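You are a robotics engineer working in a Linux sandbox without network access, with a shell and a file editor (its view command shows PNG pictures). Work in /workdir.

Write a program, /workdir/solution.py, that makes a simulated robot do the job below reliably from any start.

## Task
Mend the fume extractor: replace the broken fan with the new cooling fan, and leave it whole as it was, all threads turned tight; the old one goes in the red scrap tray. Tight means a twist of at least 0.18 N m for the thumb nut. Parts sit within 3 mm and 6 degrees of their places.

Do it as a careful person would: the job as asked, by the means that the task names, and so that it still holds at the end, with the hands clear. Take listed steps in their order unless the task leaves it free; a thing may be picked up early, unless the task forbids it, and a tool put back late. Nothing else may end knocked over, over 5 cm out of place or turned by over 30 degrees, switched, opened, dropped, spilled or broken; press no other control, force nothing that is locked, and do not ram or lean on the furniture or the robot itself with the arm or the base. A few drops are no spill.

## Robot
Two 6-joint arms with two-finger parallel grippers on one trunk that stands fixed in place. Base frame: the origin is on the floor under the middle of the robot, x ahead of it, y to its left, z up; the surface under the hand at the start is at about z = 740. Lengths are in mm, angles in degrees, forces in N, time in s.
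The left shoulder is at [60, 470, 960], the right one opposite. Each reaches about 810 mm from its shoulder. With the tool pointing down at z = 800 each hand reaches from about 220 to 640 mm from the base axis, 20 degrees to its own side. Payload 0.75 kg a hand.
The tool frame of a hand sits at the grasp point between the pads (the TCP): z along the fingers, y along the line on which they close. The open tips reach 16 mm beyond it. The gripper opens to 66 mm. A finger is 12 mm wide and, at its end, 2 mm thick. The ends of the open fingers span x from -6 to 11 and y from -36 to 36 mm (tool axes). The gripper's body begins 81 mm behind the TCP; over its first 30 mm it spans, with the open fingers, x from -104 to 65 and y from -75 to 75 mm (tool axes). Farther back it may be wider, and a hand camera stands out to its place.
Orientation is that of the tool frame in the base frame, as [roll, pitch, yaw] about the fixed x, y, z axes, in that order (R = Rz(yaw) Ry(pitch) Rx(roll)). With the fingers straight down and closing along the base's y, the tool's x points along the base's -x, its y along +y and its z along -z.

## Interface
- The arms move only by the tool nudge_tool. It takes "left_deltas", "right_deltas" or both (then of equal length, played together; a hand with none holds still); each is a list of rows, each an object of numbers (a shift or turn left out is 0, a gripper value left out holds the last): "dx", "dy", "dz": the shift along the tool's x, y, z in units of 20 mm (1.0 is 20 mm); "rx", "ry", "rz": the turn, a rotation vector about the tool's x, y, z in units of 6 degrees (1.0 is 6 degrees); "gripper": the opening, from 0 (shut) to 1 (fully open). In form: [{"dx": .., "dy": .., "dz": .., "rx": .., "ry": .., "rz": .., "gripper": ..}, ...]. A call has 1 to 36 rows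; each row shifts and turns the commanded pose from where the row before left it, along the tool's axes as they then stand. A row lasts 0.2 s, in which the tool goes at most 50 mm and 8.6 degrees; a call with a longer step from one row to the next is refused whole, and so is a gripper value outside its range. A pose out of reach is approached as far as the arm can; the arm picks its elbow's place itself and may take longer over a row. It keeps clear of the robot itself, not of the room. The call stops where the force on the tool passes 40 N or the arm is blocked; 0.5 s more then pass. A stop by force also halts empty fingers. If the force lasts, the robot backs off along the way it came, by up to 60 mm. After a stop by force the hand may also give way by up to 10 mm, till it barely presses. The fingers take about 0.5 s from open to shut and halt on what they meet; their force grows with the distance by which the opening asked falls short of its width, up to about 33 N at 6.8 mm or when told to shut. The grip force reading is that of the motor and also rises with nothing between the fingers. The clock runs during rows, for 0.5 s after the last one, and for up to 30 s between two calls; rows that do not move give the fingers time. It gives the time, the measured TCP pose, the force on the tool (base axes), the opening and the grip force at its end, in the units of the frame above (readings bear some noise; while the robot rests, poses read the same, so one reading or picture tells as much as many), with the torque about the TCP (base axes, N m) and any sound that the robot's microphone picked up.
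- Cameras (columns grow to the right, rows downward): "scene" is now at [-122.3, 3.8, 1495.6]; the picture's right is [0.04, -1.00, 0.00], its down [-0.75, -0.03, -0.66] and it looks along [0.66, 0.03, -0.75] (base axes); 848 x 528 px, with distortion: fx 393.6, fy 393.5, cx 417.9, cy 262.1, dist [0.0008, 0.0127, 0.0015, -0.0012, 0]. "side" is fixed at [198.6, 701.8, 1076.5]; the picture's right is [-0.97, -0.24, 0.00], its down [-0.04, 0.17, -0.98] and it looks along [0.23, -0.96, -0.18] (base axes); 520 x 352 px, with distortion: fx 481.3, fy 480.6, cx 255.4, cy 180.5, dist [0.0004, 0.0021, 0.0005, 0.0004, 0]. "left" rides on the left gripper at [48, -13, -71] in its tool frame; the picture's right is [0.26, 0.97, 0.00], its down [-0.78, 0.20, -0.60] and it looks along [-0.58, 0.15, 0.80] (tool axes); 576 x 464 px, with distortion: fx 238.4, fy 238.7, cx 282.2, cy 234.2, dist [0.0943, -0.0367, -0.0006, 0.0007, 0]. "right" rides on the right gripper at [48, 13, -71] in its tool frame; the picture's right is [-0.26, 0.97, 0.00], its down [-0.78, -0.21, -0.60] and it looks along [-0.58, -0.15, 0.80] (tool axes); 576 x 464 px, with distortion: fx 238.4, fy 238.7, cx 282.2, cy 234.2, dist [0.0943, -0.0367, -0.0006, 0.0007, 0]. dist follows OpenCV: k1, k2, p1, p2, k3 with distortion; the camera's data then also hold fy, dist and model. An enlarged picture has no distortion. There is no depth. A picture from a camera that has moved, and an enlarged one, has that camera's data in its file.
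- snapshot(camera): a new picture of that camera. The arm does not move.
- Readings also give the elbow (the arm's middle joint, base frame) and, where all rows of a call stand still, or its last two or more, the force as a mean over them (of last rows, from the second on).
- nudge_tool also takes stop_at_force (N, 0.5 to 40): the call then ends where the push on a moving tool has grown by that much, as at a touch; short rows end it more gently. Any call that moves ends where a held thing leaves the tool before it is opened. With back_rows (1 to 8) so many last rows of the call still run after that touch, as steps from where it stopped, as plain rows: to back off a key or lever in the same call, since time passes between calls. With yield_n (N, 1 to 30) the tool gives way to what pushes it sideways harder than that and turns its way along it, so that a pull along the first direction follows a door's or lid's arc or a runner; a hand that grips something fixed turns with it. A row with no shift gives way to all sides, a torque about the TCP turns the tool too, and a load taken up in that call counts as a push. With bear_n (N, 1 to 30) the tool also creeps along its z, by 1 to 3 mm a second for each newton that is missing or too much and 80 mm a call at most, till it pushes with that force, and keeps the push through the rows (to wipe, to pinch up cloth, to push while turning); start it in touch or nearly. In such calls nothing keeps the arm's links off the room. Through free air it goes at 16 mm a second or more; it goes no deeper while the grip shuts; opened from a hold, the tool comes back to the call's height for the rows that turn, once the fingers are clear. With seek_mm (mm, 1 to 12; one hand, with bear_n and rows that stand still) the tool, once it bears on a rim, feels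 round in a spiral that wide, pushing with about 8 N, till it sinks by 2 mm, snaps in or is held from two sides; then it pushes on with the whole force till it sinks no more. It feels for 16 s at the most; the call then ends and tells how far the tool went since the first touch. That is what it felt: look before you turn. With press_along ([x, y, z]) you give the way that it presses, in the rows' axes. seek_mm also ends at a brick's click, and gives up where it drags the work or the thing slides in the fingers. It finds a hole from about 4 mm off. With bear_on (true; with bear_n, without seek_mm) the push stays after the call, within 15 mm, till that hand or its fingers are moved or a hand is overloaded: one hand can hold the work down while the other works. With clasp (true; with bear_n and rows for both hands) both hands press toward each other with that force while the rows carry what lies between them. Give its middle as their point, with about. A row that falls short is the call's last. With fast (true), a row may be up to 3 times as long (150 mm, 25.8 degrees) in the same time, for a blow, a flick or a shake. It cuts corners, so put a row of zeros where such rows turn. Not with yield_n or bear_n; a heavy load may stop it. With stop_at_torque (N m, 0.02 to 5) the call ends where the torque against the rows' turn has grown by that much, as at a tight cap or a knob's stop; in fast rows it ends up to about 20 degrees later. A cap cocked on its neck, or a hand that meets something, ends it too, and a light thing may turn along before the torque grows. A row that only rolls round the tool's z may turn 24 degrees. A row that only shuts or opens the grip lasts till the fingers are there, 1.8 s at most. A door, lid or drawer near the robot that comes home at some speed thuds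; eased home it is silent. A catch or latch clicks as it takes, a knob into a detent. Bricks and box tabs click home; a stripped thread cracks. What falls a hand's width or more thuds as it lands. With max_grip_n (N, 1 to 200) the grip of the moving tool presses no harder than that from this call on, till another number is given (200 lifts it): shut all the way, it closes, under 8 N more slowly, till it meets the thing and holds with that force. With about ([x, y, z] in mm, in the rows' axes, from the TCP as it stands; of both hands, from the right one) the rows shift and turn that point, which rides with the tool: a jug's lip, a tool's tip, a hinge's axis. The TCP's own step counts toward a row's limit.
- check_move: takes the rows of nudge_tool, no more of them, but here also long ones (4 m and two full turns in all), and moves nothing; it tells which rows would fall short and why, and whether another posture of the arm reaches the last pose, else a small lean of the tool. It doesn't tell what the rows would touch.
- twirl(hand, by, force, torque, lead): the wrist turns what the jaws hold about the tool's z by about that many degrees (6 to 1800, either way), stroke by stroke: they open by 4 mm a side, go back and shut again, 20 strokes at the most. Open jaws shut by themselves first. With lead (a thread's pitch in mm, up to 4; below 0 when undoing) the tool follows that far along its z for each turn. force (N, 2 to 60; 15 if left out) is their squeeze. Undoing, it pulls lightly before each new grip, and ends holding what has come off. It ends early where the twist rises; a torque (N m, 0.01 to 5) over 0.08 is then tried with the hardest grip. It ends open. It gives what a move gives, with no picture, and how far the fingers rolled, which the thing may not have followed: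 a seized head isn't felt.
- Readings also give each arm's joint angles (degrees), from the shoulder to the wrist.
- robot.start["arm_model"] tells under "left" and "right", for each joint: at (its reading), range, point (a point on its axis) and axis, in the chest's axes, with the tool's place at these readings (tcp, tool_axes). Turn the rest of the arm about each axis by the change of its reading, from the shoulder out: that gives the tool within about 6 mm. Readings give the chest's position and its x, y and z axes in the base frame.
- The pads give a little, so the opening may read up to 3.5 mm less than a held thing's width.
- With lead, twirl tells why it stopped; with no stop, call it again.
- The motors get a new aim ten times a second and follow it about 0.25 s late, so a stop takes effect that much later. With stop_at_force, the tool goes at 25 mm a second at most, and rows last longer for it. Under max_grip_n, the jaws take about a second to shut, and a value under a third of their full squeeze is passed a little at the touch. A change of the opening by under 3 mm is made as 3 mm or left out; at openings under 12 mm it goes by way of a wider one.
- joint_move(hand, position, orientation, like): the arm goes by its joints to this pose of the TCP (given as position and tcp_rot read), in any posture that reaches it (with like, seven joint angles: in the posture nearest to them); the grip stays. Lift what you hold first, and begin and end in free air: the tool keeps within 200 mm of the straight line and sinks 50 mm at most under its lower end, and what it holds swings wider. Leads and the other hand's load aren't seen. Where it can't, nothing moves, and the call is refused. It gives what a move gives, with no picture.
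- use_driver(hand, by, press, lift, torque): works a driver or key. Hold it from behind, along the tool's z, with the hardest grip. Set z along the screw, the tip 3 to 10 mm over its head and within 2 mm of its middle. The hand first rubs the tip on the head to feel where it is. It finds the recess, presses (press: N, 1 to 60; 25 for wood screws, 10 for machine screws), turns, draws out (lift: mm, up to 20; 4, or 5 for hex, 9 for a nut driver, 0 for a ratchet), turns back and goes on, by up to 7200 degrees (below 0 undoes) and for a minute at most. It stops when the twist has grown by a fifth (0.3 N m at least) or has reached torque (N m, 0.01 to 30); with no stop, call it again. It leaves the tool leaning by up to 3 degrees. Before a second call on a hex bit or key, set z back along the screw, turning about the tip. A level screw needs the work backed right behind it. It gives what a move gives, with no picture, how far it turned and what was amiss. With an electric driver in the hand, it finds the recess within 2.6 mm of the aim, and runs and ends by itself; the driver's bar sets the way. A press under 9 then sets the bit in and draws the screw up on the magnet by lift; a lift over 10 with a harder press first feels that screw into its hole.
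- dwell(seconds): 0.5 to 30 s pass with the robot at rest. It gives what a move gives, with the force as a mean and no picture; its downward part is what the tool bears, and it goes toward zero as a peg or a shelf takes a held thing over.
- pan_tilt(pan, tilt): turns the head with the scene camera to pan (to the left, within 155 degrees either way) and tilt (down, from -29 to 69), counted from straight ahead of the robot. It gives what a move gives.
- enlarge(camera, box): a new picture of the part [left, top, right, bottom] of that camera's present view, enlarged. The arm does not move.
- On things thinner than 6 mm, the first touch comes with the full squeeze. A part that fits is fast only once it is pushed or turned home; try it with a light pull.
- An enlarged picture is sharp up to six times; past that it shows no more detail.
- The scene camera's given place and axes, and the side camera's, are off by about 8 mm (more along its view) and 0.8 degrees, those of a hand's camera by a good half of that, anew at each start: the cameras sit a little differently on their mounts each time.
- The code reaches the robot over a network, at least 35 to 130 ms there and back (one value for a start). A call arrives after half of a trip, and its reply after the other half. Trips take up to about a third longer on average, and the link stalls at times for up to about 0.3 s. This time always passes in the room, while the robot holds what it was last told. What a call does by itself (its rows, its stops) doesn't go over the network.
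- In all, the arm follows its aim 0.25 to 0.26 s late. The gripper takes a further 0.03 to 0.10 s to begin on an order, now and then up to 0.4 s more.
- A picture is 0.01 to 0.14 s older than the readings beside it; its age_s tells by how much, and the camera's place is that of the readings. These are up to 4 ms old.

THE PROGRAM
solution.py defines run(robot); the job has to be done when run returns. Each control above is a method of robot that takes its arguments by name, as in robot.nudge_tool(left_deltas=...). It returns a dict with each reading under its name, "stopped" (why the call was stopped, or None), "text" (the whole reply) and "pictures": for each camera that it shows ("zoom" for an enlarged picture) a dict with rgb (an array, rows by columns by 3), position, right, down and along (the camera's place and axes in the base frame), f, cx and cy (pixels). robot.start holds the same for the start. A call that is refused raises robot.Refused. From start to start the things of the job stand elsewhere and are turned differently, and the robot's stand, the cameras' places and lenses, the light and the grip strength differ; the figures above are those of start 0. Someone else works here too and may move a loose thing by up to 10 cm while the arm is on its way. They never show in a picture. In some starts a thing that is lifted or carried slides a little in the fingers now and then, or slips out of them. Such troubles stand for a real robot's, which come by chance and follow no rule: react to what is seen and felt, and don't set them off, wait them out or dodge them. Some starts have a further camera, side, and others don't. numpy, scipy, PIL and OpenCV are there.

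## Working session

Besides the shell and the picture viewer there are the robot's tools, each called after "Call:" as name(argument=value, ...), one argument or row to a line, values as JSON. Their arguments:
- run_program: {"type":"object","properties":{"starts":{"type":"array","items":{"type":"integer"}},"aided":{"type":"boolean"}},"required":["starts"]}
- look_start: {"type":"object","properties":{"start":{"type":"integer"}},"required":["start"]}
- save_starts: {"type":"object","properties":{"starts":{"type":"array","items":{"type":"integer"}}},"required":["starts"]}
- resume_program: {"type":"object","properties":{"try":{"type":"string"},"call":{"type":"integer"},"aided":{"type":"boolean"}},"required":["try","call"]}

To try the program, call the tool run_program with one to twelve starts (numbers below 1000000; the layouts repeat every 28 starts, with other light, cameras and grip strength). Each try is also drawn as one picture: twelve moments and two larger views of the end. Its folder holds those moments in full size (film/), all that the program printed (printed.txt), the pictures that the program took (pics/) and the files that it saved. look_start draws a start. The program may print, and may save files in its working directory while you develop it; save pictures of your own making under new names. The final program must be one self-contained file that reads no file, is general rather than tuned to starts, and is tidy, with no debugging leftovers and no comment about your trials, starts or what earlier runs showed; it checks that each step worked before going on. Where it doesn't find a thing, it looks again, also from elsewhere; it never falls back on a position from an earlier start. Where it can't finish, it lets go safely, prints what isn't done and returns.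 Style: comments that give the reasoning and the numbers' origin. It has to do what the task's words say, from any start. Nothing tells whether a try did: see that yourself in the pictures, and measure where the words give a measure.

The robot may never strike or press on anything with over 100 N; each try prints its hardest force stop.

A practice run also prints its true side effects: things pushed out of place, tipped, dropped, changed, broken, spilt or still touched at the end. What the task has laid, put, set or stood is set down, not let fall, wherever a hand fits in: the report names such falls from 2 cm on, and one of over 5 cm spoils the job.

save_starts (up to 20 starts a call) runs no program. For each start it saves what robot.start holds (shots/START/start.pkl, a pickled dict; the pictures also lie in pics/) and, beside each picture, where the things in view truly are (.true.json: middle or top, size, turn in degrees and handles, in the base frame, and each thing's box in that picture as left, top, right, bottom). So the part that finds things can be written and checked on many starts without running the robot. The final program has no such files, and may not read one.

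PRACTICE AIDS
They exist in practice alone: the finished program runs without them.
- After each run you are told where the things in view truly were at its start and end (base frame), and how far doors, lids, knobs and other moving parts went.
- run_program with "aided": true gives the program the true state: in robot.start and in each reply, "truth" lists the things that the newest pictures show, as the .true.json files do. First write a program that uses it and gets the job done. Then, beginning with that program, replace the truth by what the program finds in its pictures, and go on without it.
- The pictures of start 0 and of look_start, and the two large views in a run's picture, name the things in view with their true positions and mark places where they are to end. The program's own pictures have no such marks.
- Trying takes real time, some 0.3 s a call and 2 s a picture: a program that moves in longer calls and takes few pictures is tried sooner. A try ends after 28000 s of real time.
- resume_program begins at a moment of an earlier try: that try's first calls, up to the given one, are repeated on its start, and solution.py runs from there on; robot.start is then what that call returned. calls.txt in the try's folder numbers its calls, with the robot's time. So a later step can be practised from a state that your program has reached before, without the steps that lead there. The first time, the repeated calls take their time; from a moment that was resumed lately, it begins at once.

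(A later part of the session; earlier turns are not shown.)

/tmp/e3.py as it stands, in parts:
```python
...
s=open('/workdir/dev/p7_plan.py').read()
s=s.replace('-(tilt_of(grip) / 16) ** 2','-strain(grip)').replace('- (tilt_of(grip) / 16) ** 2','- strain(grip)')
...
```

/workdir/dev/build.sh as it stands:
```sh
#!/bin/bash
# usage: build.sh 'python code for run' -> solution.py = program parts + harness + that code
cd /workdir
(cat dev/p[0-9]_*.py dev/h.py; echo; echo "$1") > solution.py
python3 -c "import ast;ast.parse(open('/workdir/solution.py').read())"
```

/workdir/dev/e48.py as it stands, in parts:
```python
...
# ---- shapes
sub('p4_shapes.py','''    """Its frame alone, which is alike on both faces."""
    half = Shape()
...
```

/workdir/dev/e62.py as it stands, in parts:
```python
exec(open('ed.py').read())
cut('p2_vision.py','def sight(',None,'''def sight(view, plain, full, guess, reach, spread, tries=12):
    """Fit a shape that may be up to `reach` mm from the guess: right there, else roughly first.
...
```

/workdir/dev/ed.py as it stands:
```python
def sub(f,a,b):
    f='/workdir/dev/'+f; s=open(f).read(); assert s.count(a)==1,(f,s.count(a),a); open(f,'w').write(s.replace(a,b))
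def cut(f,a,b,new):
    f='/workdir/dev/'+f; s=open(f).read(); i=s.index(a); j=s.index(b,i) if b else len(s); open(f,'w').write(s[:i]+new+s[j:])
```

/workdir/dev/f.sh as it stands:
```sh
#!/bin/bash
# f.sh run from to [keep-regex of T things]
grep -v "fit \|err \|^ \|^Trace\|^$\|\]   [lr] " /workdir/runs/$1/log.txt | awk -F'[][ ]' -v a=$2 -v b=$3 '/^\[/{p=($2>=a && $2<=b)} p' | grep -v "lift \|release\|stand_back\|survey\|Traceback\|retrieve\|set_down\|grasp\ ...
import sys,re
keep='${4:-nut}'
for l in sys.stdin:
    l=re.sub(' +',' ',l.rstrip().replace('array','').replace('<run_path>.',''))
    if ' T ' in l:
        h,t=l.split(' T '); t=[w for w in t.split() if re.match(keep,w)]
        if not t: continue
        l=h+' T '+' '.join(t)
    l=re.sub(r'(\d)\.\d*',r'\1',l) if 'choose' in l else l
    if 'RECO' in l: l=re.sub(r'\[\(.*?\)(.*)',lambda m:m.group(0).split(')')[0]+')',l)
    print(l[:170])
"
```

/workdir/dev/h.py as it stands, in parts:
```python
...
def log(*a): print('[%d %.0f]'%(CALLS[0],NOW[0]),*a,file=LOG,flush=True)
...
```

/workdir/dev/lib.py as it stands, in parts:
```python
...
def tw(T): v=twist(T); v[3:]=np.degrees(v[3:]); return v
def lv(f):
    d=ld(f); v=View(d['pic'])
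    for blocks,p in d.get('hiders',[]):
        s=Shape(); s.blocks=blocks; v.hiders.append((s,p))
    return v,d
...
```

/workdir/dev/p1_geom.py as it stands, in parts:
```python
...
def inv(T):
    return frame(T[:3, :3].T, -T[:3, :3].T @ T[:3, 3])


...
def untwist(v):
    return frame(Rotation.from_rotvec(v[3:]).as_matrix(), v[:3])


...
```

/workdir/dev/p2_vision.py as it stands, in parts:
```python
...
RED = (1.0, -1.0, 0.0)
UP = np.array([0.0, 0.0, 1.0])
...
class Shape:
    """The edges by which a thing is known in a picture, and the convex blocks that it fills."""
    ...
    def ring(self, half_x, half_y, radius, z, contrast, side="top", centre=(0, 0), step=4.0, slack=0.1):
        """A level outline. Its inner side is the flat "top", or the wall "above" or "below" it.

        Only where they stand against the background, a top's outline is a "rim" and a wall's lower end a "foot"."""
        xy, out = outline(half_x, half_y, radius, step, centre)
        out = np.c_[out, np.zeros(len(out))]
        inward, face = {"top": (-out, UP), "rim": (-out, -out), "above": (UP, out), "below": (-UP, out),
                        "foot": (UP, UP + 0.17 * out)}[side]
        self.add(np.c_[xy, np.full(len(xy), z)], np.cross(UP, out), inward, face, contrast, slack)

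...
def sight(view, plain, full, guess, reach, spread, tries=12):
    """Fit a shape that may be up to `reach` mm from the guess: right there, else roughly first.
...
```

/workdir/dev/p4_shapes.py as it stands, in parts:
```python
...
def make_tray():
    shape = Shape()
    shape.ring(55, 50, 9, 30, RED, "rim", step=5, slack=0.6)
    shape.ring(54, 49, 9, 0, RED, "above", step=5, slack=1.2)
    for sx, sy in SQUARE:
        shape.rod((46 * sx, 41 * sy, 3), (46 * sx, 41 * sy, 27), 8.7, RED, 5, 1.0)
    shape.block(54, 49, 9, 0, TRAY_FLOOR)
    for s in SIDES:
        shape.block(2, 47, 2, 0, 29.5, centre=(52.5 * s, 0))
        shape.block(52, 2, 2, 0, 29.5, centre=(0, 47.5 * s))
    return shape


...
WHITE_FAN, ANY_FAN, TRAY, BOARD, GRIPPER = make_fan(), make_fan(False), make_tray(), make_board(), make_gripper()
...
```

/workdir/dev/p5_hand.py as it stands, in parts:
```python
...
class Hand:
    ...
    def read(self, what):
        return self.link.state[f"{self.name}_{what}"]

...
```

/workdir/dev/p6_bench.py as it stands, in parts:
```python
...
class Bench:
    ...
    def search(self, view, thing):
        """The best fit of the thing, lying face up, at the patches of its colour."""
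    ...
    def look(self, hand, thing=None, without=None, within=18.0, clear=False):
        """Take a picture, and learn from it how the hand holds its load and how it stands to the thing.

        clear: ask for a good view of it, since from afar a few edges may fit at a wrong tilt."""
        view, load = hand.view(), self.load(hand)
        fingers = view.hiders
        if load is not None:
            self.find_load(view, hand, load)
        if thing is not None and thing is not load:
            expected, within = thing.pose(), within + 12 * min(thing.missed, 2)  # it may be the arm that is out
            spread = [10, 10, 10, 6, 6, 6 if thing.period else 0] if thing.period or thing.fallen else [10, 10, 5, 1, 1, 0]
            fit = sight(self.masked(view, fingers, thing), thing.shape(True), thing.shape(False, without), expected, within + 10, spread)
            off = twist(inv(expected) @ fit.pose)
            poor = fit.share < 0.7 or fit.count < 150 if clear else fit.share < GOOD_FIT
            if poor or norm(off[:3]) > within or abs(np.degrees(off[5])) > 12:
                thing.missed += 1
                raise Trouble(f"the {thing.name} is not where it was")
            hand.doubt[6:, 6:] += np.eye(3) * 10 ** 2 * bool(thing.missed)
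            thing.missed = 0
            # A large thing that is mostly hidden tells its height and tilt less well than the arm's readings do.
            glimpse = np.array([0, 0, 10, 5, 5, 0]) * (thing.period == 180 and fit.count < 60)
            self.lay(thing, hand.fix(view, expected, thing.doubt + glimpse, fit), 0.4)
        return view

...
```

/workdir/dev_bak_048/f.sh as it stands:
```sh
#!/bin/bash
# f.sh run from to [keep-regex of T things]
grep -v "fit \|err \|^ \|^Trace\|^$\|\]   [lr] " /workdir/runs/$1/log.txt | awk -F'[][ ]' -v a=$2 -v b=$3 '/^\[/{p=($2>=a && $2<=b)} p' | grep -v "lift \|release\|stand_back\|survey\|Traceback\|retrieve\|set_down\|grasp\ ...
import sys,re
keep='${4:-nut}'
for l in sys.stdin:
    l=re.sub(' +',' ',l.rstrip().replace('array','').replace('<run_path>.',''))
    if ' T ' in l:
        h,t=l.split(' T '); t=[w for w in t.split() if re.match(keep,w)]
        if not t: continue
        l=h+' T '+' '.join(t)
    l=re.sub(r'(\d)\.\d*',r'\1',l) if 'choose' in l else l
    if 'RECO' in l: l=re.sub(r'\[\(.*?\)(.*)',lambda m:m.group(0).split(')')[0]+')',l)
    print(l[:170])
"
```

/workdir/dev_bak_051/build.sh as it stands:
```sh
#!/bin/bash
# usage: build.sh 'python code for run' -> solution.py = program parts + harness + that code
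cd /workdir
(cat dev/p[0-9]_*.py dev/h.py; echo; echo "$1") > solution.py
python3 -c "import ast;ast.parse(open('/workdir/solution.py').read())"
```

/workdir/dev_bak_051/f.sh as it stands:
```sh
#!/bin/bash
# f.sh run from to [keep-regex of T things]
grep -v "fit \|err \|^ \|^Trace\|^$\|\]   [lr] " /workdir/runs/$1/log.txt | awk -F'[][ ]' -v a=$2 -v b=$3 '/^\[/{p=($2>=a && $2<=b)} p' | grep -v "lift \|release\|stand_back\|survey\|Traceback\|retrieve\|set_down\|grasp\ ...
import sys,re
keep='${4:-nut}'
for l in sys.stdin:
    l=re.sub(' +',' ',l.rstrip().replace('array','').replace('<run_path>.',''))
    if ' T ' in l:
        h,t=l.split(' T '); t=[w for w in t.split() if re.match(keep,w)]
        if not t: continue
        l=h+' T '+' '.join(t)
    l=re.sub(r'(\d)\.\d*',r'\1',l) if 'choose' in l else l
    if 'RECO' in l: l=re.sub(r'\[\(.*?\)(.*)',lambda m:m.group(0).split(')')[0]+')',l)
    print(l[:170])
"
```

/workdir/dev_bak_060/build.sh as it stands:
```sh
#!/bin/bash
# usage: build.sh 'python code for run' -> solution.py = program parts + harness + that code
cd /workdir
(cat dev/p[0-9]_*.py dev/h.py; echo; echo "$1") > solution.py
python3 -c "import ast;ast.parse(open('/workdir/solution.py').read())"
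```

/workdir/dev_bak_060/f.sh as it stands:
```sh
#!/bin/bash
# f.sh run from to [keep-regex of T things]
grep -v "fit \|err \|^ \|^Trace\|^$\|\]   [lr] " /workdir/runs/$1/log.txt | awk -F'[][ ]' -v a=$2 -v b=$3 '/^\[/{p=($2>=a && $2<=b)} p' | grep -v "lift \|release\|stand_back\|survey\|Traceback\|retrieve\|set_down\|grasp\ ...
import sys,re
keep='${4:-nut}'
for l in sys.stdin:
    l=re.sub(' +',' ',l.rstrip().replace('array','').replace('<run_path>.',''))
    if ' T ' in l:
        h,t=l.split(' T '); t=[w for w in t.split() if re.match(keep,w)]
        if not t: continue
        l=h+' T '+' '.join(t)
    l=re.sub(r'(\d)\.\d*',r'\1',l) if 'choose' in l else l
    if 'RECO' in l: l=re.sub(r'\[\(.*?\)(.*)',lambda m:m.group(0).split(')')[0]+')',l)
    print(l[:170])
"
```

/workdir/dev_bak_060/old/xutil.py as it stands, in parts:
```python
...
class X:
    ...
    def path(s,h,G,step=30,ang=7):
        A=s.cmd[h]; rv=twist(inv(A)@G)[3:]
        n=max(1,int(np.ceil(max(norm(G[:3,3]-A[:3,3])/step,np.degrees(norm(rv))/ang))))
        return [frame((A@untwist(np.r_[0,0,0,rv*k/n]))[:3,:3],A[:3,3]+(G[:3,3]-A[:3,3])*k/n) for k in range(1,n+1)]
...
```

View /workdir/pics/a.png

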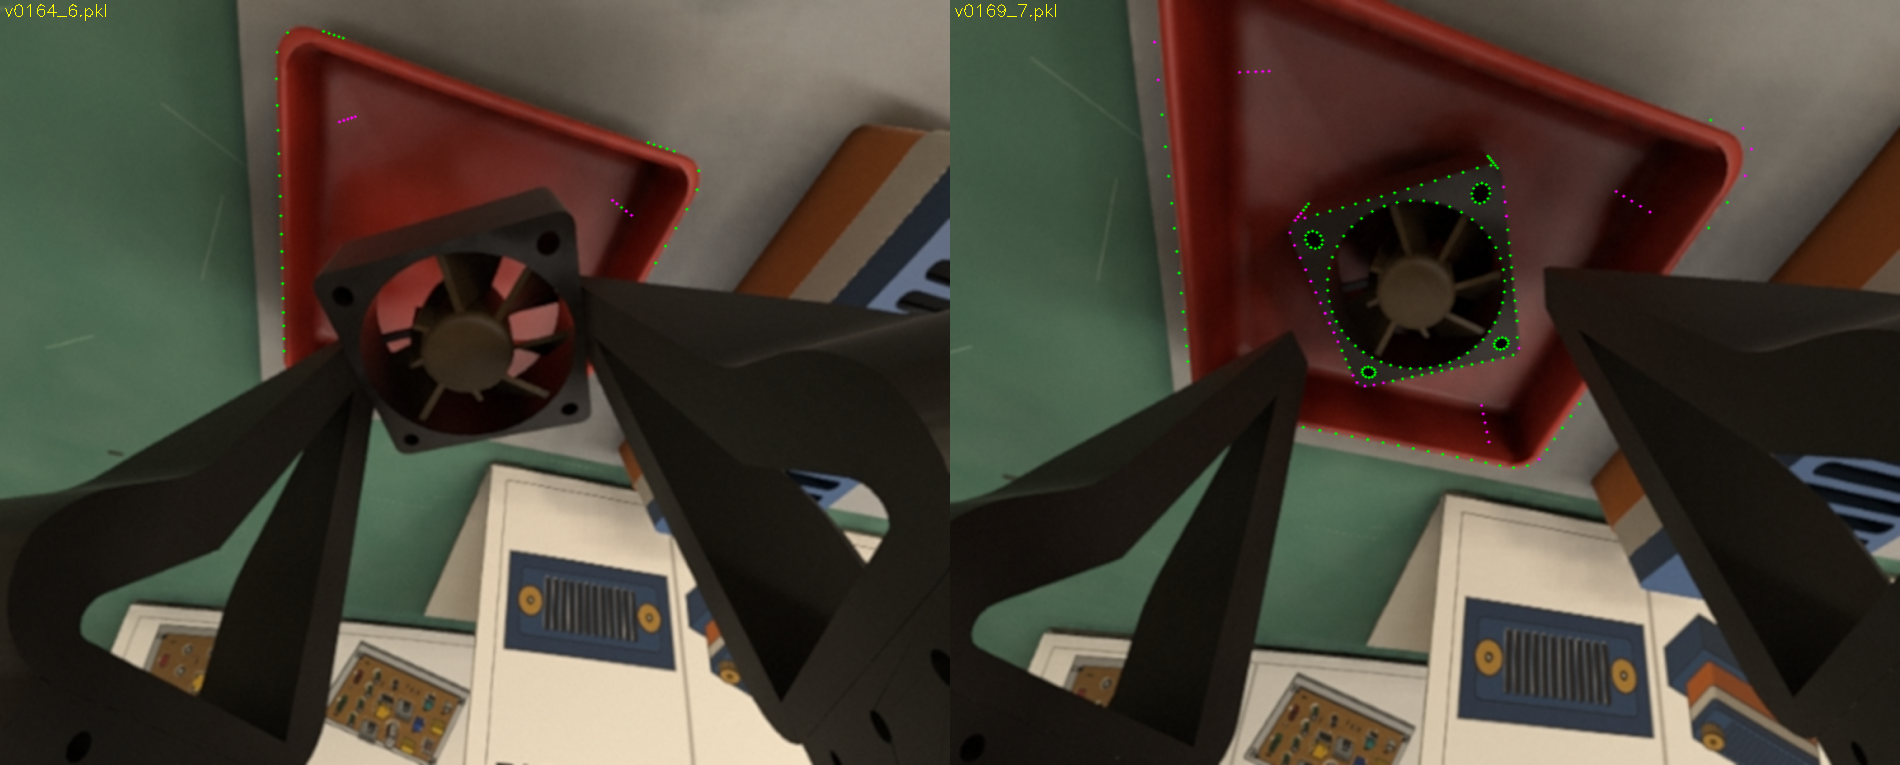

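```bash
cd /workdir/dev; cat > e63.py <<'E'
exec(open('ed.py').read())
sub('p2_vision.py','''        Only where they stand against the background, a top's outline is a "rim" and a wall's lower end a "foot"."""''',
'''        Only where they stand against the background, a top's outline is a "rim" and a wall's lower end a "foot".
        A "lip" is a rim that juts out, and so counts from straight above too."""''')
sub('p2_vision.py','''"foot": (UP, UP + 0.17 * out)}[side]''','''"foot": (UP, UP + 0.17 * out), "lip": (-out, 0.25 * UP - out)}[side]''')
sub('p4_shapes.py','''shape.ring(55, 50, 9, 30, RED, "rim", step=5''','''shape.ring(55, 50, 9, 30, RED, "lip", step=5''')
E
python3 e63.py; cat > t48.py <<'E'
import sys; sys.path.insert(0,'/workdir/dev')
from lib import *
def shp(d): s=Shape(); s.__dict__.update(d); return s
v,d=lv('../runs/065_start258/v0164_6.pkl'); T=d['pose']
for name,S in (('old',shp(d['full'])),('new',TRAY)):
    rng=np.random.default_rng(1); out=[]
    for i in range(40):
        g=T@untwist(rng.normal(0,1,6)*np.r_[6,6,2,np.radians([1,1,1.5])])
        r=sight(v,S,S,g,d['reach'],d['spread']); out.append(np.r_[tw(inv(T)@r.pose),r.share,r.count])
    out=np.array(out); print(name,out.mean(0),out.std(0),np.abs(out[:,:2]).max())
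E
python3 t48.py
```

```text
old [-0.38  0.68 -0.79  0.01 -0.29 -0.05  0.8  34.83] [1.07 2.69 1.42 0.78 1.77 0.34 0.01 1.7 ] 10.17105481772461
new [-0.22 -0.1  -0.6   0.66  0.14 -0.1   0.86 54.67] [1.08 0.61 1.5  0.35 2.39 0.07 0.01 1.37] 5.9277617650241154
```

```bash
cd /workdir/runs; for w in extractor cover; do grep -h "fit look $w" 06[124]_*/log.txt | awk '{print $7}' | sort -n | head -12 | tr '\n' ' '; echo; done; cd ../dev; sed -i 's/fit.count < 60)/fit.count < 80)/' p6_bench.py; cat x3.txt; ./build.sh "$(cat x3.txt)"
```

```text
22 23 37 38 38 41 47 50 50 53 58 59 
302 330 330 334 334 334 334 334 335 336 338 338 
def run(robot):
    g=np.random.default_rng(int(abs(robot.start['left_position'][0])*10+abs(robot.start['right_position'][1])*1000+np.asarray(robot.start['pictures']['scene']['rgb']).sum()%1000))
    for k,n in ((2,35),(3,35),(4,45),(6,35),(7,55),(8,60),(9,45),(10,45)):
        if g.random()<(0.3 if k in (4,8) else 0.5): SAB[k]=int(g.integers(2,n))
    print(SAB); run_steps(robot)
```

```bash
cd /workdir/runs; python3 - <<'E'
import glob,re
for d in sorted(glob.glob('06[124]_*')):
    step=0; prev=''
    for l in open(d+'/log.txt'):
        m=re.search(r'\] STEP (\d+)',l)
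        if m: step=m.group(1)
        m=re.search(r'fit look extractor (\S+) (\d+)',l)
        if m and int(m.group(2))<75: print(d[-3:],step,re.sub(' +',' ',l.strip()),'| after',prev)
        m=re.search(r'\] (grasp|release|land|lift|slide)',l)
        if m: prev=m.group(1)
E
```

```text
228 7 [177 357] fit look extractor 1.00 74 [-1.1 2.2 -0.7 0. 0.4 0.1] | after lift
229 7 [184 369] fit look extractor 0.80 68 [ 2.5 2.7 -0.9 0.1 -1.1 0. ] | after lift
230 7 [189 392] fit look extractor 0.99 74 [ 2.8 -1.3 0.4 -0.4 -0.2 0.2] | after lift
231 7 [197 409] fit look extractor 0.96 72 [ 2.1 2.1 1. -0.2 -0.1 0.2] | after lift
234 7 [188 386] fit look extractor 0.99 66 [ 4. -5.5 -3.7 -0. 0.2 -0.4] | after lift
236 7 [189 388] fit look extractor 1.00 65 [ 0.1 -0.1 -0.2 -0.2 -0.2 -0.2] | after lift
239 7 [180 380] fit look extractor 0.87 58 [-5.3 0. -9.1 -1.9 6.1 -0. ] | after lift
240 7 [206 417] fit look extractor 0.96 67 [ 1.2 1.2 1.2 -0.7 -0.1 0.3] | after lift
241 7 [200 402] fit look extractor 0.98 50 [ 3.7 3.7 1.2 -0.6 -0.3 -0.4] | after lift
242 7 [190 394] fit look extractor 0.83 59 [ 0. 2.4 -0.6 -0.2 -0.6 0. ] | after lift
243 7 [197 388] fit look extractor 1.00 47 [ 2.8 11.3 -0.1 0.5 -0.2 0.3] | after lift
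244 7 [192 376] fit look extractor 0.91 72 [ 0.7 0.4 -1.7 0.1 -1.1 -0.2] | after lift
246 7 [199 389] fit look extractor 0.97 60 [ 1.1 -0. 0. -0.1 -0.1 0.3] | after lift
248 9 [377 701] fit look extractor 0.92 22 [ 0.6 -2. 1.3 -0.3 -0.2 0.5] | after release
248 9 [410 762] fit look extractor 0.92 23 [-2. -4.2 0.8 -0.9 0. 0.7] | after release
249 7 [220 405] fit look extractor 1.00 50 [ 2. 0.4 -0.4 0.6 -0. -0.1] | after lift
251 7 [198 382] fit look extractor 0.97 64 [ 1.6 4.1 0.1 0.5 -0.1 0.1] | after lift
252 7 [196 399] fit look extractor 1.00 37 [-1.1 -4.6 0.6 0.4 -0.2 -0.4] | after lift
254 7 [200 404] fit look extractor 1.00 38 [-3. 1.9 0.7 0. 0.2 0.4] | after lift
256 7 [188 365] fit look extractor 1.00 73 [-2.4 3.1 -5.7 -0.1 4.6 0.4] | after lift
257 7 [195 388] fit look extractor 0.78 59 [ 0.5 2.4 -0.4 -0.1 -0.7 -0. ] | after lift
257 10 [405 675] fit look extractor 0.88 66 [ 0.6 -1.7 3. -0.5 -0.3 0.7] | after lift
258 7 [182 374] fit look extractor 1.00 59 [ 4.7 1. -1.1 -0.4 -0.1 -0. ] | after lift
259 7 [238 457] fit look extractor 1.00 38 [ 0.9 -2.5 0.1 -0.6 0.1 -0.4] | after lift
261 7 [191 368] fit look extractor 0.91 72 [ 0.9 1.9 -0.4 -0. -0.2 0.2] | after lift
262 7 [195 399] fit look extractor 0.95 53 [ 4.7 3. -0.5 0.4 -0.3 -0. ] | after lift
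264 7 [190 386] fit look extractor 0.98 41 [-0.5 2.7 0.2 -0.3 -0.2 -0.1] | after lift
```

Call:
run_program(
  starts=[265,266,267,268,269,270,271,272,273,274],
  aided=true,
)

```text
start 265: the program ran to its end; ended at 2161 s after 1022 calls; force stops 0; side effects: none; picture: runs/066_start265/film.png
truly, at the start (base frame, mm): fume extractor base middle [426.0, -14.0, 797.0], turned -82.0 degrees; cooling fan middle [458.0, -181.0, 758.0], turned 63.0 degrees; fan shroud middle [426.0, -14.0, 800.0], turned -82.0 degrees; carbon filter middle [426.0, -14.0, 818.0], turned -82.0 degrees; intake grille middle [426.0, -14.0, 830.0], turned -82.0 degrees; thumb nut middle [418.0, 51.0, 842.0], turned -82.0 degrees; thumb nut middle [435.0, -78.0, 842.0], turned -82.0 degrees; red scrap tray top [505.0, -285.0, 752.0], turned -90.0 degrees; grey parts board middle [445.0, -40.0, 744.0], turned -90.0 degrees; red scrap tray middle [505.0, -285.0, 763.0], turned -90.0 degrees; fume extractor leaflet middle [715.0, -65.0, 873.0], turned -89.0 degrees
truly, at the end (base frame, mm): fume extractor base middle [422.0, -12.0, 797.0], turned -78.0 degrees; cooling fan middle [427.0, -36.0, 798.0], turned -168.0 degrees; fan shroud middle [422.0, -11.0, 800.0], turned -78.0 degrees; carbon filter middle [422.0, -11.0, 818.0], turned -78.0 degrees; intake grille middle [421.0, -11.0, 830.0], turned -78.0 degrees; thumb nut middle [408.0, 52.0, 842.0], turned 127.0 degrees; thumb nut middle [435.0, -75.0, 842.0], turned 18.0 degrees; broken fan middle [506.0, -284.0, 762.0], turned -60.0 degrees; red scrap tray top [505.0, -285.0, 752.0], turned -90.0 degrees; red scrap tray middle [505.0, -285.0, 763.0], turned -90.0 degrees; orange cloth middle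 [654.0, 427.0, 766.0], its own corners [[540.0, 469.0, 741.0], [680.0, 443.0, 741.0], [796.0, 349.0, 741.0], [598.0, 468.0, 800.0]], 19% lying open
{3: 21, 4: 43, 6: 5, 7: 31}
[sab thumb nut 137] ! 138 ['heard: thud']
(139) Try 1 failed, since sabotage.
The thumb nut has slipped out of the hand.
[sab cover 170] (173) Try 1 failed, since sabotage.
[sab broken fan 206] (209) Try 1 failed, since sabotage.
Try 2 failed, since the right hand was stopped: stopped in row 21 (right hand): the held thing left the tool; the commanded pose is now the measured one.
The broken fan has slipped out of the hand.
(270) Try 1 failed, since the new fan is not where it was.
[sab new fan 283] (286) Try 2 failed, since sabotage.
The new fan has slipped out of the hand.
(368) Try 3 failed, since the fallen new fan was not found.
(447) Try 4 failed, since the fallen new fan was not found.
(527) Try 5 failed, since the fallen new fan was not found.
(606) Try 6 failed, since the fallen new fan was not found.
all done 1022

start 266: the program ran to its end; ended at 1117 s after 747 calls; force stops 0; side effects: none; picture: runs/066_start266/film.png
truly, at the start (base frame, mm): fume extractor base middle [481.0, 97.0, 797.0], turned 5.0 degrees; cooling fan middle [524.0, -121.0, 756.0], turned 145.0 degrees; fan shroud middle [481.0, 97.0, 800.0], turned 5.0 degrees; carbon filter middle [481.0, 97.0, 818.0], turned 5.0 degrees; intake grille middle [481.0, 97.0, 830.0], turned 5.0 degrees; thumb nut middle [416.0, 91.0, 842.0], turned 5.0 degrees; thumb nut middle [546.0, 102.0, 842.0], turned 5.0 degrees; red scrap tray top [673.0, -178.0, 752.0], turned 165.0 degrees; grey parts board middle [555.0, 74.0, 744.0], turned -45.0 degrees; fume extractor leaflet middle [746.0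, 265.0, 873.0], turned -45.0 degrees; red scrap tray middle [673.0, -178.0, 763.0], turned 165.0 degrees
truly, at the end (base frame, mm): fume extractor base middle [485.0, 96.0, 797.0], turned 6.0 degrees; cooling fan middle [510.0, 98.0, 798.0], turned -174.0 degrees; fan shroud middle [485.0, 96.0, 800.0], turned 6.0 degrees; carbon filter middle [485.0, 96.0, 818.0], turned 6.0 degrees; intake grille middle [485.0, 96.0, 830.0], turned 6.0 degrees; thumb nut middle [420.0, 90.0, 842.0], turned -133.0 degrees; thumb nut middle [549.0, 103.0, 842.0], turned -17.0 degrees; broken fan middle [675.0, -178.0, 762.0], turned 30.0 degrees; red scrap tray top [673.0, -178.0, 752.0], turned 165.0 degrees; orange cloth middle [373.0, 552.0, 766.0], its own corners [[263.0, 501.0, 741.0], [380.0, 582.0, 741.0], [528.0, 597.0, 741.0], [304.0, 541.0, 800.0]], 19% lying open
{2: 33, 7: 10}
[sab thumb nut 72] (74) Try 1 failed, since sabotage.
The thumb nut has slipped out of the hand.
[sab new fan 207] (210) Try 1 failed, since sabotage.
The new fan has slipped out of the hand.
all done 747

start 267: the program ran to its end; ended at 1104 s after 669 calls; force stops 0; side effects: none; picture: runs/066_start267/film.png
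truly, at the start (base frame, mm): fume extractor base middle [414.0, 90.0, 797.0], turned -134.0 degrees; cooling fan middle [293.0, -117.0, 758.0], turned 36.0 degrees; fan shroud middle [414.0, 90.0, 800.0], turned -134.0 degrees; carbon filter middle [414.0, 90.0, 818.0], turned -134.0 degrees; intake grille middle [414.0, 90.0, 830.0], turned -134.0 degrees; thumb nut middle [460.0, 136.0, 842.0], turned -134.0 degrees; thumb nut middle [369.0, 43.0, 842.0], turned -134.0 degrees; red scrap tray top [505.0, -285.0, 752.0], turned -90.0 degrees; grey parts board middle [445.0, -40.0, 744.0], turned -90.0 degrees; red scrap tray middle [505.0, -285.0, 763.0], turned -90.0 degrees; fume extractor leaflet middle [712.0, -107.0, 873.0], turned -89.0 degrees
truly, at the end (base frame, mm): fume extractor base middle [413.0, 89.0, 797.0], turned -135.0 degrees; cooling fan middle [395.0, 71.0, 798.0], turned 45.0 degrees; fan shroud middle [413.0, 89.0, 800.0], turned -134.0 degrees; carbon filter middle [413.0, 89.0, 818.0], turned -134.0 degrees; intake grille middle [413.0, 89.0, 830.0], turned -134.0 degrees; thumb nut middle [458.0, 135.0, 842.0], turned 5.0 degrees; thumb nut middle [367.0, 42.0, 842.0], turned -126.0 degrees; broken fan middle [505.0, -283.0, 762.0], turned -149.0 degrees; red scrap tray top [505.0, -285.0, 752.0], turned -90.0 degrees; red scrap tray middle [505.0, -285.0, 763.0], turned -90.0 degrees; orange cloth middle [654.0, 427.0, 766.0], its own corners [[540.0, 469.0, 741.0], [680.0, 443.0, 741.0], [796.0, 349.0, 741.0], [598.0, 468.0, 800.0]], 19% lying open
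{2: 16, 6: 17, 8: 32}
Looking from elsewhere, since the right hand's camera does not show its fingers well.
[sab thumb nut 79] ! 81 ['heard: thud']
(82) Try 1 failed, since sabotage.
The thumb nut has slipped out of the hand.
[sab broken fan 175] ! 177 ['heard: thud']
(178) Try 1 failed, since sabotage.
The broken fan has slipped out of the hand.
[sab cover 299] (301) Try 1 failed, since sabotage.
all done 669

start 268: the program ran to its end; ended at 917 s after 292 calls; force stops 0; side effects: none; picture: runs/066_start268/film.png
truly, at the start (base frame, mm): fume extractor base middle [480.0, -95.0, 797.0], turned -67.0 degrees; cooling fan middle [343.0, -135.0, 758.0], turned 0.0 degrees; fan shroud middle [480.0, -95.0, 800.0], turned -67.0 degrees; carbon filter middle [480.0, -95.0, 818.0], turned -67.0 degrees; intake grille middle [480.0, -95.0, 830.0], turned -67.0 degrees; thumb nut middle [455.0, -35.0, 842.0], turned -67.0 degrees; thumb nut middle [505.0, -155.0, 842.0], turned -67.0 degrees; red scrap tray top [409.0, -283.0, 752.0], turned 139.0 degrees; grey parts board middle [490.0, -48.0, 744.0], turned -89.0 degrees; red scrap tray middle [409.0, -283.0, 763.0], turned 139.0 degrees; fume extractor leaflet middle [765.0, -40.0, 873.0], turned -90.0 degrees
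truly, at the end (base frame, mm): fume extractor base middle [408.0, -25.0, 797.0], turned -67.0 degrees; cooling fan middle [398.0, -1.0, 798.0], turned -67.0 degrees; cooling fan middle [343.0, -135.0, 758.0], turned 0.0 degrees; fan shroud middle [570.0, -233.0, 760.0], turned -119.0 degrees; carbon filter middle [511.0, -41.0, 777.0], turned -75.0 degrees; intake grille middle [574.0, -20.0, 753.0], turned -79.0 degrees; thumb nut middle [367.0, 164.0, 755.0], turned 127.0 degrees; thumb nut middle [493.0, -169.0, 755.0], turned 151.0 degrees; broken fan middle [418.0, -48.0, 798.0], turned -66.0 degrees; red scrap tray top [409.0, -283.0, 752.0], turned 139.0 degrees; red scrap tray middle [409.0, -283.0, 763.0], turned 139.0 degrees; orange cloth middle [704.0, 427.0, 766.0], its own corners [[590.0, 469.0, 741.0], [730.0, 443.0, 741.0], [846.0, 349.0, 741.0], [648.0, 468.0, 800.0]], 19% lying open
{2: 18, 4: 24, 6: 11, 7: 19}
[sab thumb nut 72] ! 74 ['heard: thud']
(75) Try 1 failed, since sabotage.
The thumb nut has slipped out of the hand.
[sab cover 146] (149) Try 1 failed, since sabotage.
The cover has slipped out of the hand.
(163) Try 2 failed, since the right hand can't reach [453. -73. 901.].
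(175) Try 3 failed, since no hand can get at the grille.
(187) Try 4 failed, since the right hand can't reach [453. -73. 901.].
(199) Try 5 failed, since no hand can get at the grille.
(211) Try 6 failed, since the right hand can't reach [454. -71. 901.].
(223) Try 7 failed, since no hand can get at the grille.
(270) Try 8 failed, since no hand can get at the grille.
(281) Try 9 failed, since no hand can get at the grille.
(292) Try 10 failed, since no hand can get at the grille.
FAILED 4 lift off the cover 292 Trouble('10 tries failed')
extractor[398 -37 748 113] scrap[ 395 -295  748  140] new[ 331 -146  748   -1] thumb[ 481 -181  748   16] thumb[356 149 748 -29] grille[576 -32 748 -78] filter[ 470 -128  730  103] shroud[ 565 -246  748 -119]

start 269: the program ran to its end; ended at 991 s after 594 calls; force stops 0; side effects: none; picture: runs/066_start269/film.png
truly, at the start (base frame, mm): fume extractor base middle [410.0, -45.0, 797.0], turned -37.0 degrees; cooling fan middle [309.0, -208.0, 758.0], turned 50.0 degrees; fan shroud middle [410.0, -45.0, 800.0], turned -37.0 degrees; carbon filter middle [410.0, -45.0, 818.0], turned -37.0 degrees; intake grille middle [410.0, -45.0, 830.0], turned -37.0 degrees; thumb nut middle [359.0, -6.0, 842.0], turned -37.0 degrees; thumb nut middle [462.0, -85.0, 842.0], turned -37.0 degrees; red scrap tray top [461.0, -342.0, 752.0], turned -90.0 degrees; grey parts board middle [399.0, -98.0, 744.0], turned -90.0 degrees; red scrap tray middle [461.0, -342.0, 763.0], turned -90.0 degrees; fume extractor leaflet middle [664.0, -76.0, 873.0], turned -90.0 degrees
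truly, at the end (base frame, mm): fume extractor base middle [415.0, -46.0, 797.0], turned -38.0 degrees; cooling fan middle [435.0, -61.0, 798.0], turned -128.0 degrees; fan shroud middle [415.0, -47.0, 800.0], turned -38.0 degrees; carbon filter middle [415.0, -47.0, 818.0], turned -38.0 degrees; intake grille middle [415.0, -47.0, 830.0], turned -38.0 degrees; thumb nut middle [364.0, -6.0, 842.0], turned -62.0 degrees; thumb nut middle [466.0, -86.0, 842.0], turned 103.0 degrees; broken fan middle [461.0, -342.0, 762.0], turned -165.0 degrees; red scrap tray top [460.0, -342.0, 752.0], turned -90.0 degrees; red scrap tray middle [460.0, -342.0, 763.0], turned -90.0 degrees; orange cloth middle [604.0, 427.0, 766.0], its own corners [[490.0, 469.0, 741.0], [630.0, 443.0, 741.0], [746.0, 349.0, 741.0], [548.0, 468.0, 800.0]], 19% lying open; grey parts board middle [399.0, -98.0, 744.0], turned -90.0 degrees
{7: 26}
Looking from elsewhere, since the left hand's camera does not show its fingers well.
Looking from elsewhere, since the left hand's camera does not show its fingers well.
[sab new fan 193] (196) Try 1 failed, since sabotage.
The new fan has slipped out of the hand.
all done 594

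start 270: the program ran to its end; ended at 928 s after 574 calls; force stops 0; side effects: none; picture: runs/066_start270/film.png
truly, at the start (base frame, mm): fume extractor base middle [471.0, -80.0, 797.0], turned -107.0 degrees; cooling fan middle [336.0, -162.0, 758.0], turned -168.0 degrees; fan shroud middle [471.0, -80.0, 800.0], turned -107.0 degrees; carbon filter middle [471.0, -80.0, 818.0], turned -107.0 degrees; intake grille middle [471.0, -80.0, 830.0], turned -107.0 degrees; thumb nut middle [490.0, -18.0, 842.0], turned -107.0 degrees; thumb nut middle [451.0, -142.0, 842.0], turned -107.0 degrees; red scrap tray top [455.0, -324.0, 752.0], turned 113.0 degrees; red scrap tray middle [455.0, -324.0, 763.0], turned 113.0 degrees; grey parts board middle [438.0, -118.0, 744.0], turned -89.0 degrees; fume extractor leaflet middle [711.0, -95.0, 873.0], turned -89.0 degrees
truly, at the end (base frame, mm): fume extractor base middle [473.0, -85.0, 797.0], turned -107.0 degrees; cooling fan middle [466.0, -109.0, 798.0], turned -107.0 degrees; fan shroud middle [473.0, -85.0, 800.0], turned -106.0 degrees; carbon filter middle [473.0, -85.0, 818.0], turned -106.0 degrees; intake grille middle [473.0, -85.0, 830.0], turned -106.0 degrees; thumb nut middle [492.0, -23.0, 842.0], turned -58.0 degrees; thumb nut middle [454.0, -147.0, 842.0], turned 13.0 degrees; broken fan middle [455.0, -324.0, 762.0], turned -157.0 degrees; red scrap tray top [456.0, -324.0, 752.0], turned 113.0 degrees; red scrap tray middle [456.0, -324.0, 763.0], turned 113.0 degrees; grey parts board middle [438.0, -118.0, 744.0], turned -89.0 degrees; orange cloth middle [654.0, 377.0, 766.0], its own corners [[540.0, 419.0, 741.0], [680.0, 393.0, 741.0], [796.0, 299.0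, 741.0], [598.0, 418.0, 800.0]], 19% lying open
{3: 22, 10: 4}
[sab thumb nut 116] (118) Try 1 failed, since sabotage.
[sab thumb nut 401] (404) Try 1 failed, since sabotage.
The thumb nut has slipped out of the hand.
all done 574

start 271: the program ran to its end; ended at 1737 s after 1030 calls; force stops 0; side effects: fx fan old was dropped, not set down; picture: runs/066_start271/film.png
truly, at the start (base frame, mm): fume extractor base middle [408.0, -42.0, 797.0], turned -111.0 degrees; cooling fan middle [309.0, -230.0, 758.0], turned 122.0 degrees; fan shroud middle [408.0, -42.0, 800.0], turned -111.0 degrees; carbon filter middle [408.0, -42.0, 818.0], turned -111.0 degrees; intake grille middle [408.0, -42.0, 830.0], turned -111.0 degrees; thumb nut middle [432.0, 19.0, 842.0], turned -111.0 degrees; thumb nut middle [385.0, -102.0, 842.0], turned -111.0 degrees; red scrap tray top [346.0, -364.0, 752.0], turned 169.0 degrees; red scrap tray middle [346.0, -364.0, 763.0], turned 169.0 degrees; grey parts board middle [380.0, -88.0, 744.0], turned -89.0 degrees; fume extractor leaflet middle [651.0, -62.0, 873.0], turned -90.0 degrees
truly, at the end (base frame, mm): fume extractor base middle [408.0, -42.0, 797.0], turned -110.0 degrees; cooling fan middle [399.0, -66.0, 798.0], turned -110.0 degrees; fan shroud middle [408.0, -42.0, 800.0], turned 71.0 degrees; carbon filter middle [409.0, -42.0, 818.0], turned 70.0 degrees; intake grille middle [408.0, -42.0, 830.0], turned 70.0 degrees; thumb nut middle [430.0, 19.0, 842.0], turned 37.0 degrees; thumb nut middle [386.0, -104.0, 842.0], turned 119.0 degrees; broken fan middle [343.0, -363.0, 762.0], turned -70.0 degrees; red scrap tray top [346.0, -363.0, 752.0], turned 169.0 degrees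; red scrap tray middle [346.0, -363.0, 763.0], turned 169.0 degrees; orange cloth middle [604.0, 377.0, 766.0], its own corners [[490.0, 419.0, 741.0], [630.0, 393.0, 741.0], [746.0, 299.0, 741.0], [548.0, 418.0, 800.0]], 19% lying open; grey parts board middle [379.0, -88.0, 744.0], turned -89.0 degrees
{2: 4, 3: 33, 6: 25, 7: 34, 8: 8, 9: 13, 10: 31}
[sab thumb nut 78] (81) Try 1 failed, since sabotage.
The thumb nut has slipped out of the hand.
[sab thumb nut 228] (231) Try 1 failed, since sabotage.
The thumb nut has slipped out of the hand.
[sab broken fan 275] ! 277 ['heard: thud']
(278) Try 1 failed, since sabotage.
The broken fan has slipped out of the hand.
[sab new fan 345] (347) Try 1 failed, since sabotage.
[sab cover 413] (415) Try 1 failed, since sabotage.
The cover has slipped out of the hand.
[sab thumb nut 649] ! 651 ['heard: thud']
(652) Try 1 failed, since sabotage.
The thumb nut has slipped out of the hand.
[sab thumb nut 819] (821) Try 1 failed, since sabotage.
The thumb nut has slipped out of the hand.
all done 1030

start 272: the program ran to its end; ended at 2150 s after 1330 calls; force stops 0; side effects: none; picture: runs/066_start272/film.png
truly, at the start (base frame, mm): fume extractor base middle [405.0, 4.0, 797.0], turned -105.0 degrees; cooling fan middle [332.0, -156.0, 758.0], turned 112.0 degrees; fan shroud middle [405.0, 4.0, 800.0], turned -105.0 degrees; carbon filter middle [405.0, 4.0, 818.0], turned -105.0 degrees; intake grille middle [405.0, 4.0, 830.0], turned -105.0 degrees; thumb nut middle [421.0, 67.0, 842.0], turned -105.0 degrees; thumb nut middle [389.0, -59.0, 842.0], turned -105.0 degrees; red scrap tray top [393.0, -320.0, 752.0], turned 175.0 degrees; grey parts board middle [439.0, -53.0, 744.0],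 turned -88.0 degrees; red scrap tray middle [393.0, -320.0, 763.0], turned 175.0 degrees; fume extractor leaflet middle [715.0, -40.0, 873.0], turned -90.0 degrees
truly, at the end (base frame, mm): fume extractor base middle [388.0, 15.0, 797.0], turned -93.0 degrees; cooling fan middle [387.0, -10.0, 798.0], turned 177.0 degrees; fan shroud middle [389.0, 16.0, 800.0], turned -93.0 degrees; carbon filter middle [389.0, 16.0, 818.0], turned -93.0 degrees; intake grille middle [389.0, 16.0, 830.0], turned -93.0 degrees; thumb nut middle [392.0, 80.0, 842.0], turned -147.0 degrees; thumb nut middle [384.0, -50.0, 842.0], turned 127.0 degrees; broken fan middle [393.0, -320.0, 762.0], turned -155.0 degrees; red scrap tray top [393.0, -320.0, 752.0], turned 175.0 degrees; red scrap tray middle [393.0, -320.0, 763.0], turned 175.0 degrees; orange cloth middle [654.0, 427.0, 766.0], its own corners [[540.0, 469.0, 741.0], [680.0, 443.0, 741.0], [796.0, 349.0, 741.0], [598.0, 468.0, 800.0]], 19% lying open
{2: 3, 9: 32}
Looking from elsewhere, since the right hand's camera does not show its fingers well.
[sab thumb nut 57] (60) Try 1 failed, since sabotage.
The thumb nut has slipped out of the hand.
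(449) Try 2 failed, since what has fallen does not come to lie face up.
[sab thumb nut 872] (874) Try 1 failed, since sabotage.
The thumb nut has slipped out of the hand.
all done 1330

start 273: the program ran to its end; ended at 1597 s after 949 calls; force stops 0; side effects: none; picture: runs/066_start273/film.png
truly, at the start (base frame, mm): fume extractor base middle [496.0, 93.0, 797.0], turned -18.0 degrees; cooling fan middle [452.0, -41.0, 757.0], turned -26.0 degrees; fan shroud middle [496.0, 93.0, 800.0], turned -18.0 degrees; carbon filter middle [496.0, 93.0, 818.0], turned -18.0 degrees; intake grille middle [496.0, 93.0, 830.0], turned -18.0 degrees; thumb nut middle [434.0, 113.0, 842.0], turned -18.0 degrees; thumb nut middle [558.0, 74.0, 842.0], turned -18.0 degrees; red scrap tray top [608.0, -130.0, 752.0], turned 83.0 degrees; red scrap tray middle [608.0, -130.0, 763.0], turned 83.0 degrees; grey parts board middle [484.0, 145.0, 744.0], turned -45.0 degrees
truly, at the end (base frame, mm): fume extractor base middle [499.0, 96.0, 797.0], turned -17.0 degrees; cooling fan middle [523.0, 89.0, 798.0], turned -17.0 degrees; fan shroud middle [499.0, 96.0, 800.0], turned -16.0 degrees; carbon filter middle [499.0, 96.0, 818.0], turned -17.0 degrees; intake grille middle [499.0, 96.0, 830.0], turned -17.0 degrees; thumb nut middle [437.0, 114.0, 842.0], turned 83.0 degrees; thumb nut middle [561.0, 77.0, 842.0], turned -172.0 degrees; broken fan middle [606.0, -128.0, 762.0], turned -114.0 degrees; red scrap tray top [604.0, -130.0, 752.0], turned 81.0 degrees; orange cloth middle [302.0, 623.0, 766.0], its own corners [[192.0, 572.0, 741.0], [309.0, 653.0, 741.0], [457.0, 668.0, 741.0], [233.0, 612.0, 800.0]], 19% lying open; grey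 parts board middle [484.0, 145.0, 744.0], turned -45.0 degrees; fume extractor leaflet middle [691.0, 313.0, 873.0], turned -44.0 degrees
{4: 16, 6: 22, 8: 36, 9: 21, 10: 35}
Looking from elsewhere, since the left hand's camera does not show its fingers well.
[sab cover 144] (147) Try 1 failed, since sabotage.
The cover has slipped out of the hand.
[sab broken fan 281] ! 283 ['heard: thud']
(284) Try 1 failed, since sabotage.
The broken fan has slipped out of the hand.
[sab shroud 397] (399) Try 1 failed, since sabotage.
The shroud has slipped out of the hand.
[sab thumb nut 504] (506) Try 1 failed, since sabotage.
The thumb nut has slipped out of the hand.
[sab thumb nut 766] (768) Try 1 failed, since sabotage.
all done 949

start 274: the program ran to its end; ended at 1008 s after 618 calls; force stops 0; side effects: none; picture: runs/066_start274/film.png
truly, at the start (base frame, mm): fume extractor base middle [442.0, -82.0, 797.0], turned -51.0 degrees; cooling fan middle [313.0, -246.0, 758.0], turned -23.0 degrees; fan shroud middle [442.0, -82.0, 800.0], turned -51.0 degrees; carbon filter middle [442.0, -82.0, 818.0], turned -51.0 degrees; intake grille middle [442.0, -82.0, 830.0], turned -51.0 degrees; thumb nut middle [401.0, -31.0, 842.0], turned -51.0 degrees; thumb nut middle [483.0, -132.0, 842.0], turned -51.0 degrees; red scrap tray top [461.0, -334.0, 752.0], turned -89.0 degrees; grey parts board middle [397.0, -90.0, 744.0], turned -89.0 degrees; red scrap tray middle [461.0, -334.0, 763.0], turned -89.0 degrees; fume extractor leaflet middle [665.0, -90.0, 873.0], turned -90.0 degrees
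truly, at the end (base frame, mm): fume extractor base middle [444.0, -84.0, 797.0], turned -51.0 degrees; cooling fan middle [460.0, -104.0, 798.0], turned 39.0 degrees; fan shroud middle [445.0, -84.0, 800.0], turned -51.0 degrees; carbon filter middle [445.0, -84.0, 818.0], turned -51.0 degrees; intake grille middle [445.0, -84.0, 830.0], turned -51.0 degrees; thumb nut middle [403.0, -34.0, 842.0], turned 162.0 degrees; thumb nut middle [485.0, -134.0, 842.0], turned 161.0 degrees; broken fan middle [461.0, -333.0, 762.0], turned -164.0 degrees; red scrap tray top [461.0, -334.0, 752.0], turned -89.0 degrees; red scrap tray middle [461.0, -334.0, 763.0], turned -89.0 degrees; orange cloth middle [604.0, 377.0, 766.0], its own corners [[490.0, 419.0, 741.0], [630.0, 393.0, 741.0], [746.0, 299.0, 741.0], [548.0, 418.0, 800.0]], 19% lying open; grey parts board middle [397.0, -90.0, 744.0], turned -89.0 degrees
{3: 21, 10: 39}
[sab thumb nut 126] ! 128 ['heard: thud']
(129) Try 1 failed, since sabotage.
The thumb nut has slipped out of the hand.
[sab thumb nut 440] (442) Try 1 failed, since sabotage.
all done 618
```

```bash
cd /workdir/dev; ./f.sh 066_start272 55 470 nut | grep -v "choose cover\|load \|Trouble" | cut -c1-135 | grep "RECO\|T nut\|choose.*\], (" | head -48
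```

```text
[57 126] T nut[387,-59,859]/-138/1
[65 143] T nut[400,-33,842]/88/180
[67 143] RECO thumb nut [451.1 1.5 757.8] [ 412.9 -37.3 843.6 -179.7 179.1] [(69, 0.96, 179, 850)
[80 166] T nut[401,-31,913]/84/180
[89 187] T nut[273,-62,747]/-44/0
[91 187] RECO thumb nut [315.6 -21.2 757.8] False [(50, 0.93, 82, 841)
[92 187] RECO thumb nut [320. -41.1 757.8] False [(48, 0.87, 79, 839)
[93 187] RECO thumb nut [327.6 8.2 817.8] False [(48, 0.87, 97, 842)
[97 197] RECO thumb nut [319.5 -17.2 757.8] False [(50, 0.89, 109, 838)
[98 197] RECO thumb nut [319.9 -37.2 757.8] False [(47, 0.85, 110, 838)
[99 197] RECO thumb nut [327.6 8.2 817.8] False [(48, 0.87, 110, 838)
[103 208] RECO thumb nut [311.7 -25.3 757.8] False [(51, 0.91, 113, 831)
[104 208] RECO thumb nut [312.1 -45.3 757.8] False [(51, 0.93, 63, 821)
[105 208] RECO thumb nut [327.6 8.2 817.8] False [(42, 0.78, 51, 868)
[112 222] RECO thumb nut [284.5 -65.9 757.8] False [(59, 0.86, 2, 740)
[113 222] RECO thumb nut [317.1 -93.2 757.8] False [(51, 0.89, 78, 837)
[117 230] RECO thumb nut [288.6 -69.8 757.8] [285.7 -65.4 747. 30.2 1.9] [(64, 0.91, 1, 739)
[129 263] T nut[272,-61,813]/-44/0
[143 285] T nut[312,93,755]/-50/0
[145 285] RECO thumb nut [307.2 -1.4 757.8] False [(34, 0.97, 80, 823)
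[146 285] RECO thumb nut [254.5 29.5 757.8] False [(34, 0.62, 91, 810)
[147 285] RECO thumb nut [328.5 88.2 755. ] [327.1 89.9 754.6 149.3 16. ] [(50, 0.96, 163, 767)
[160 313] T nut[312,93,822]/-51/1
[174 339] T nut[313,92,755]/-155/0
[176 339] RECO thumb nut [258.4 37.6 757.8] False [(33, 0.6, 88, 846)
[177 339] RECO thumb nut [266.7 21.8 757.8] False [(28, 0.51, 83, 809)
[178 339] RECO thumb nut [327.5 89.9 756.4] [328.7 88.8 756.2 120.5 17.6] [(41, 0.6, 6, 743)
[190 365] T nut[315,92,825]/-154/0
[204 392] T nut[313,92,755]/105/0
[206 392] RECO thumb nut [258.4 37.6 757.8] False [(36, 0.67, 88, 816)
[207 392] RECO thumb nut [307.2 -1.4 757.8] False [(36, 0.95, 100, 851)
[208 392] RECO thumb nut [327.4 88.2 756.6] [329.4 88.1 752.6 178.3 17.1] [(41, 0.6, 176, 757)
[220 418] T nut[316,90,823]/104/0
[234 444] T nut[312,93,755]/-5/0
[236 444] RECO thumb nut [258.5 33.6 757.8] False [(37, 0.69, 88, 820)
[237 444] RECO thumb nut [307.2 -1.4 757.8] False [(36, 0.67, 67, 750)
[238 444] RECO thumb nut [327.5 89.4 755.4] [328.4 88.9 753.7 120.6 16.6] [(41, 0.79, 162, 767)
[251 473] T nut[314,92,823]/-6/4
[265 500] T nut[314,92,755]/-111/0
[267 500] RECO thumb nut [258.5 33.6 757.8] False [(34, 0.62, 88, 834)
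[268 500] RECO thumb nut [267.9 157.8 757.8] False [(34, 0.61, 93, 806)
[269 500] RECO thumb nut [327.9 88.8 758.7] [331.7 87. 747.8 120.7 16.3] [(48, 0.92, 162, 766)
[281 532] T nut[315,91,823]/-111/0
[295 558] T nut[308,94,755]/75/0
[297 558] RECO thumb nut [258.3 41.6 757.8] False [(37, 0.69, 89, 841)
[298 558] RECO thumb nut [258.7 21.6 757.8] False [(31, 0.57, 88, 862)
[299 558] RECO thumb nut [328.4 88. 754.2] [324. 90.8 754.4 178.1 16. ] [(41, 0.93, 16, 747)
[311 587] T nut[310,93,823]/77/3
```

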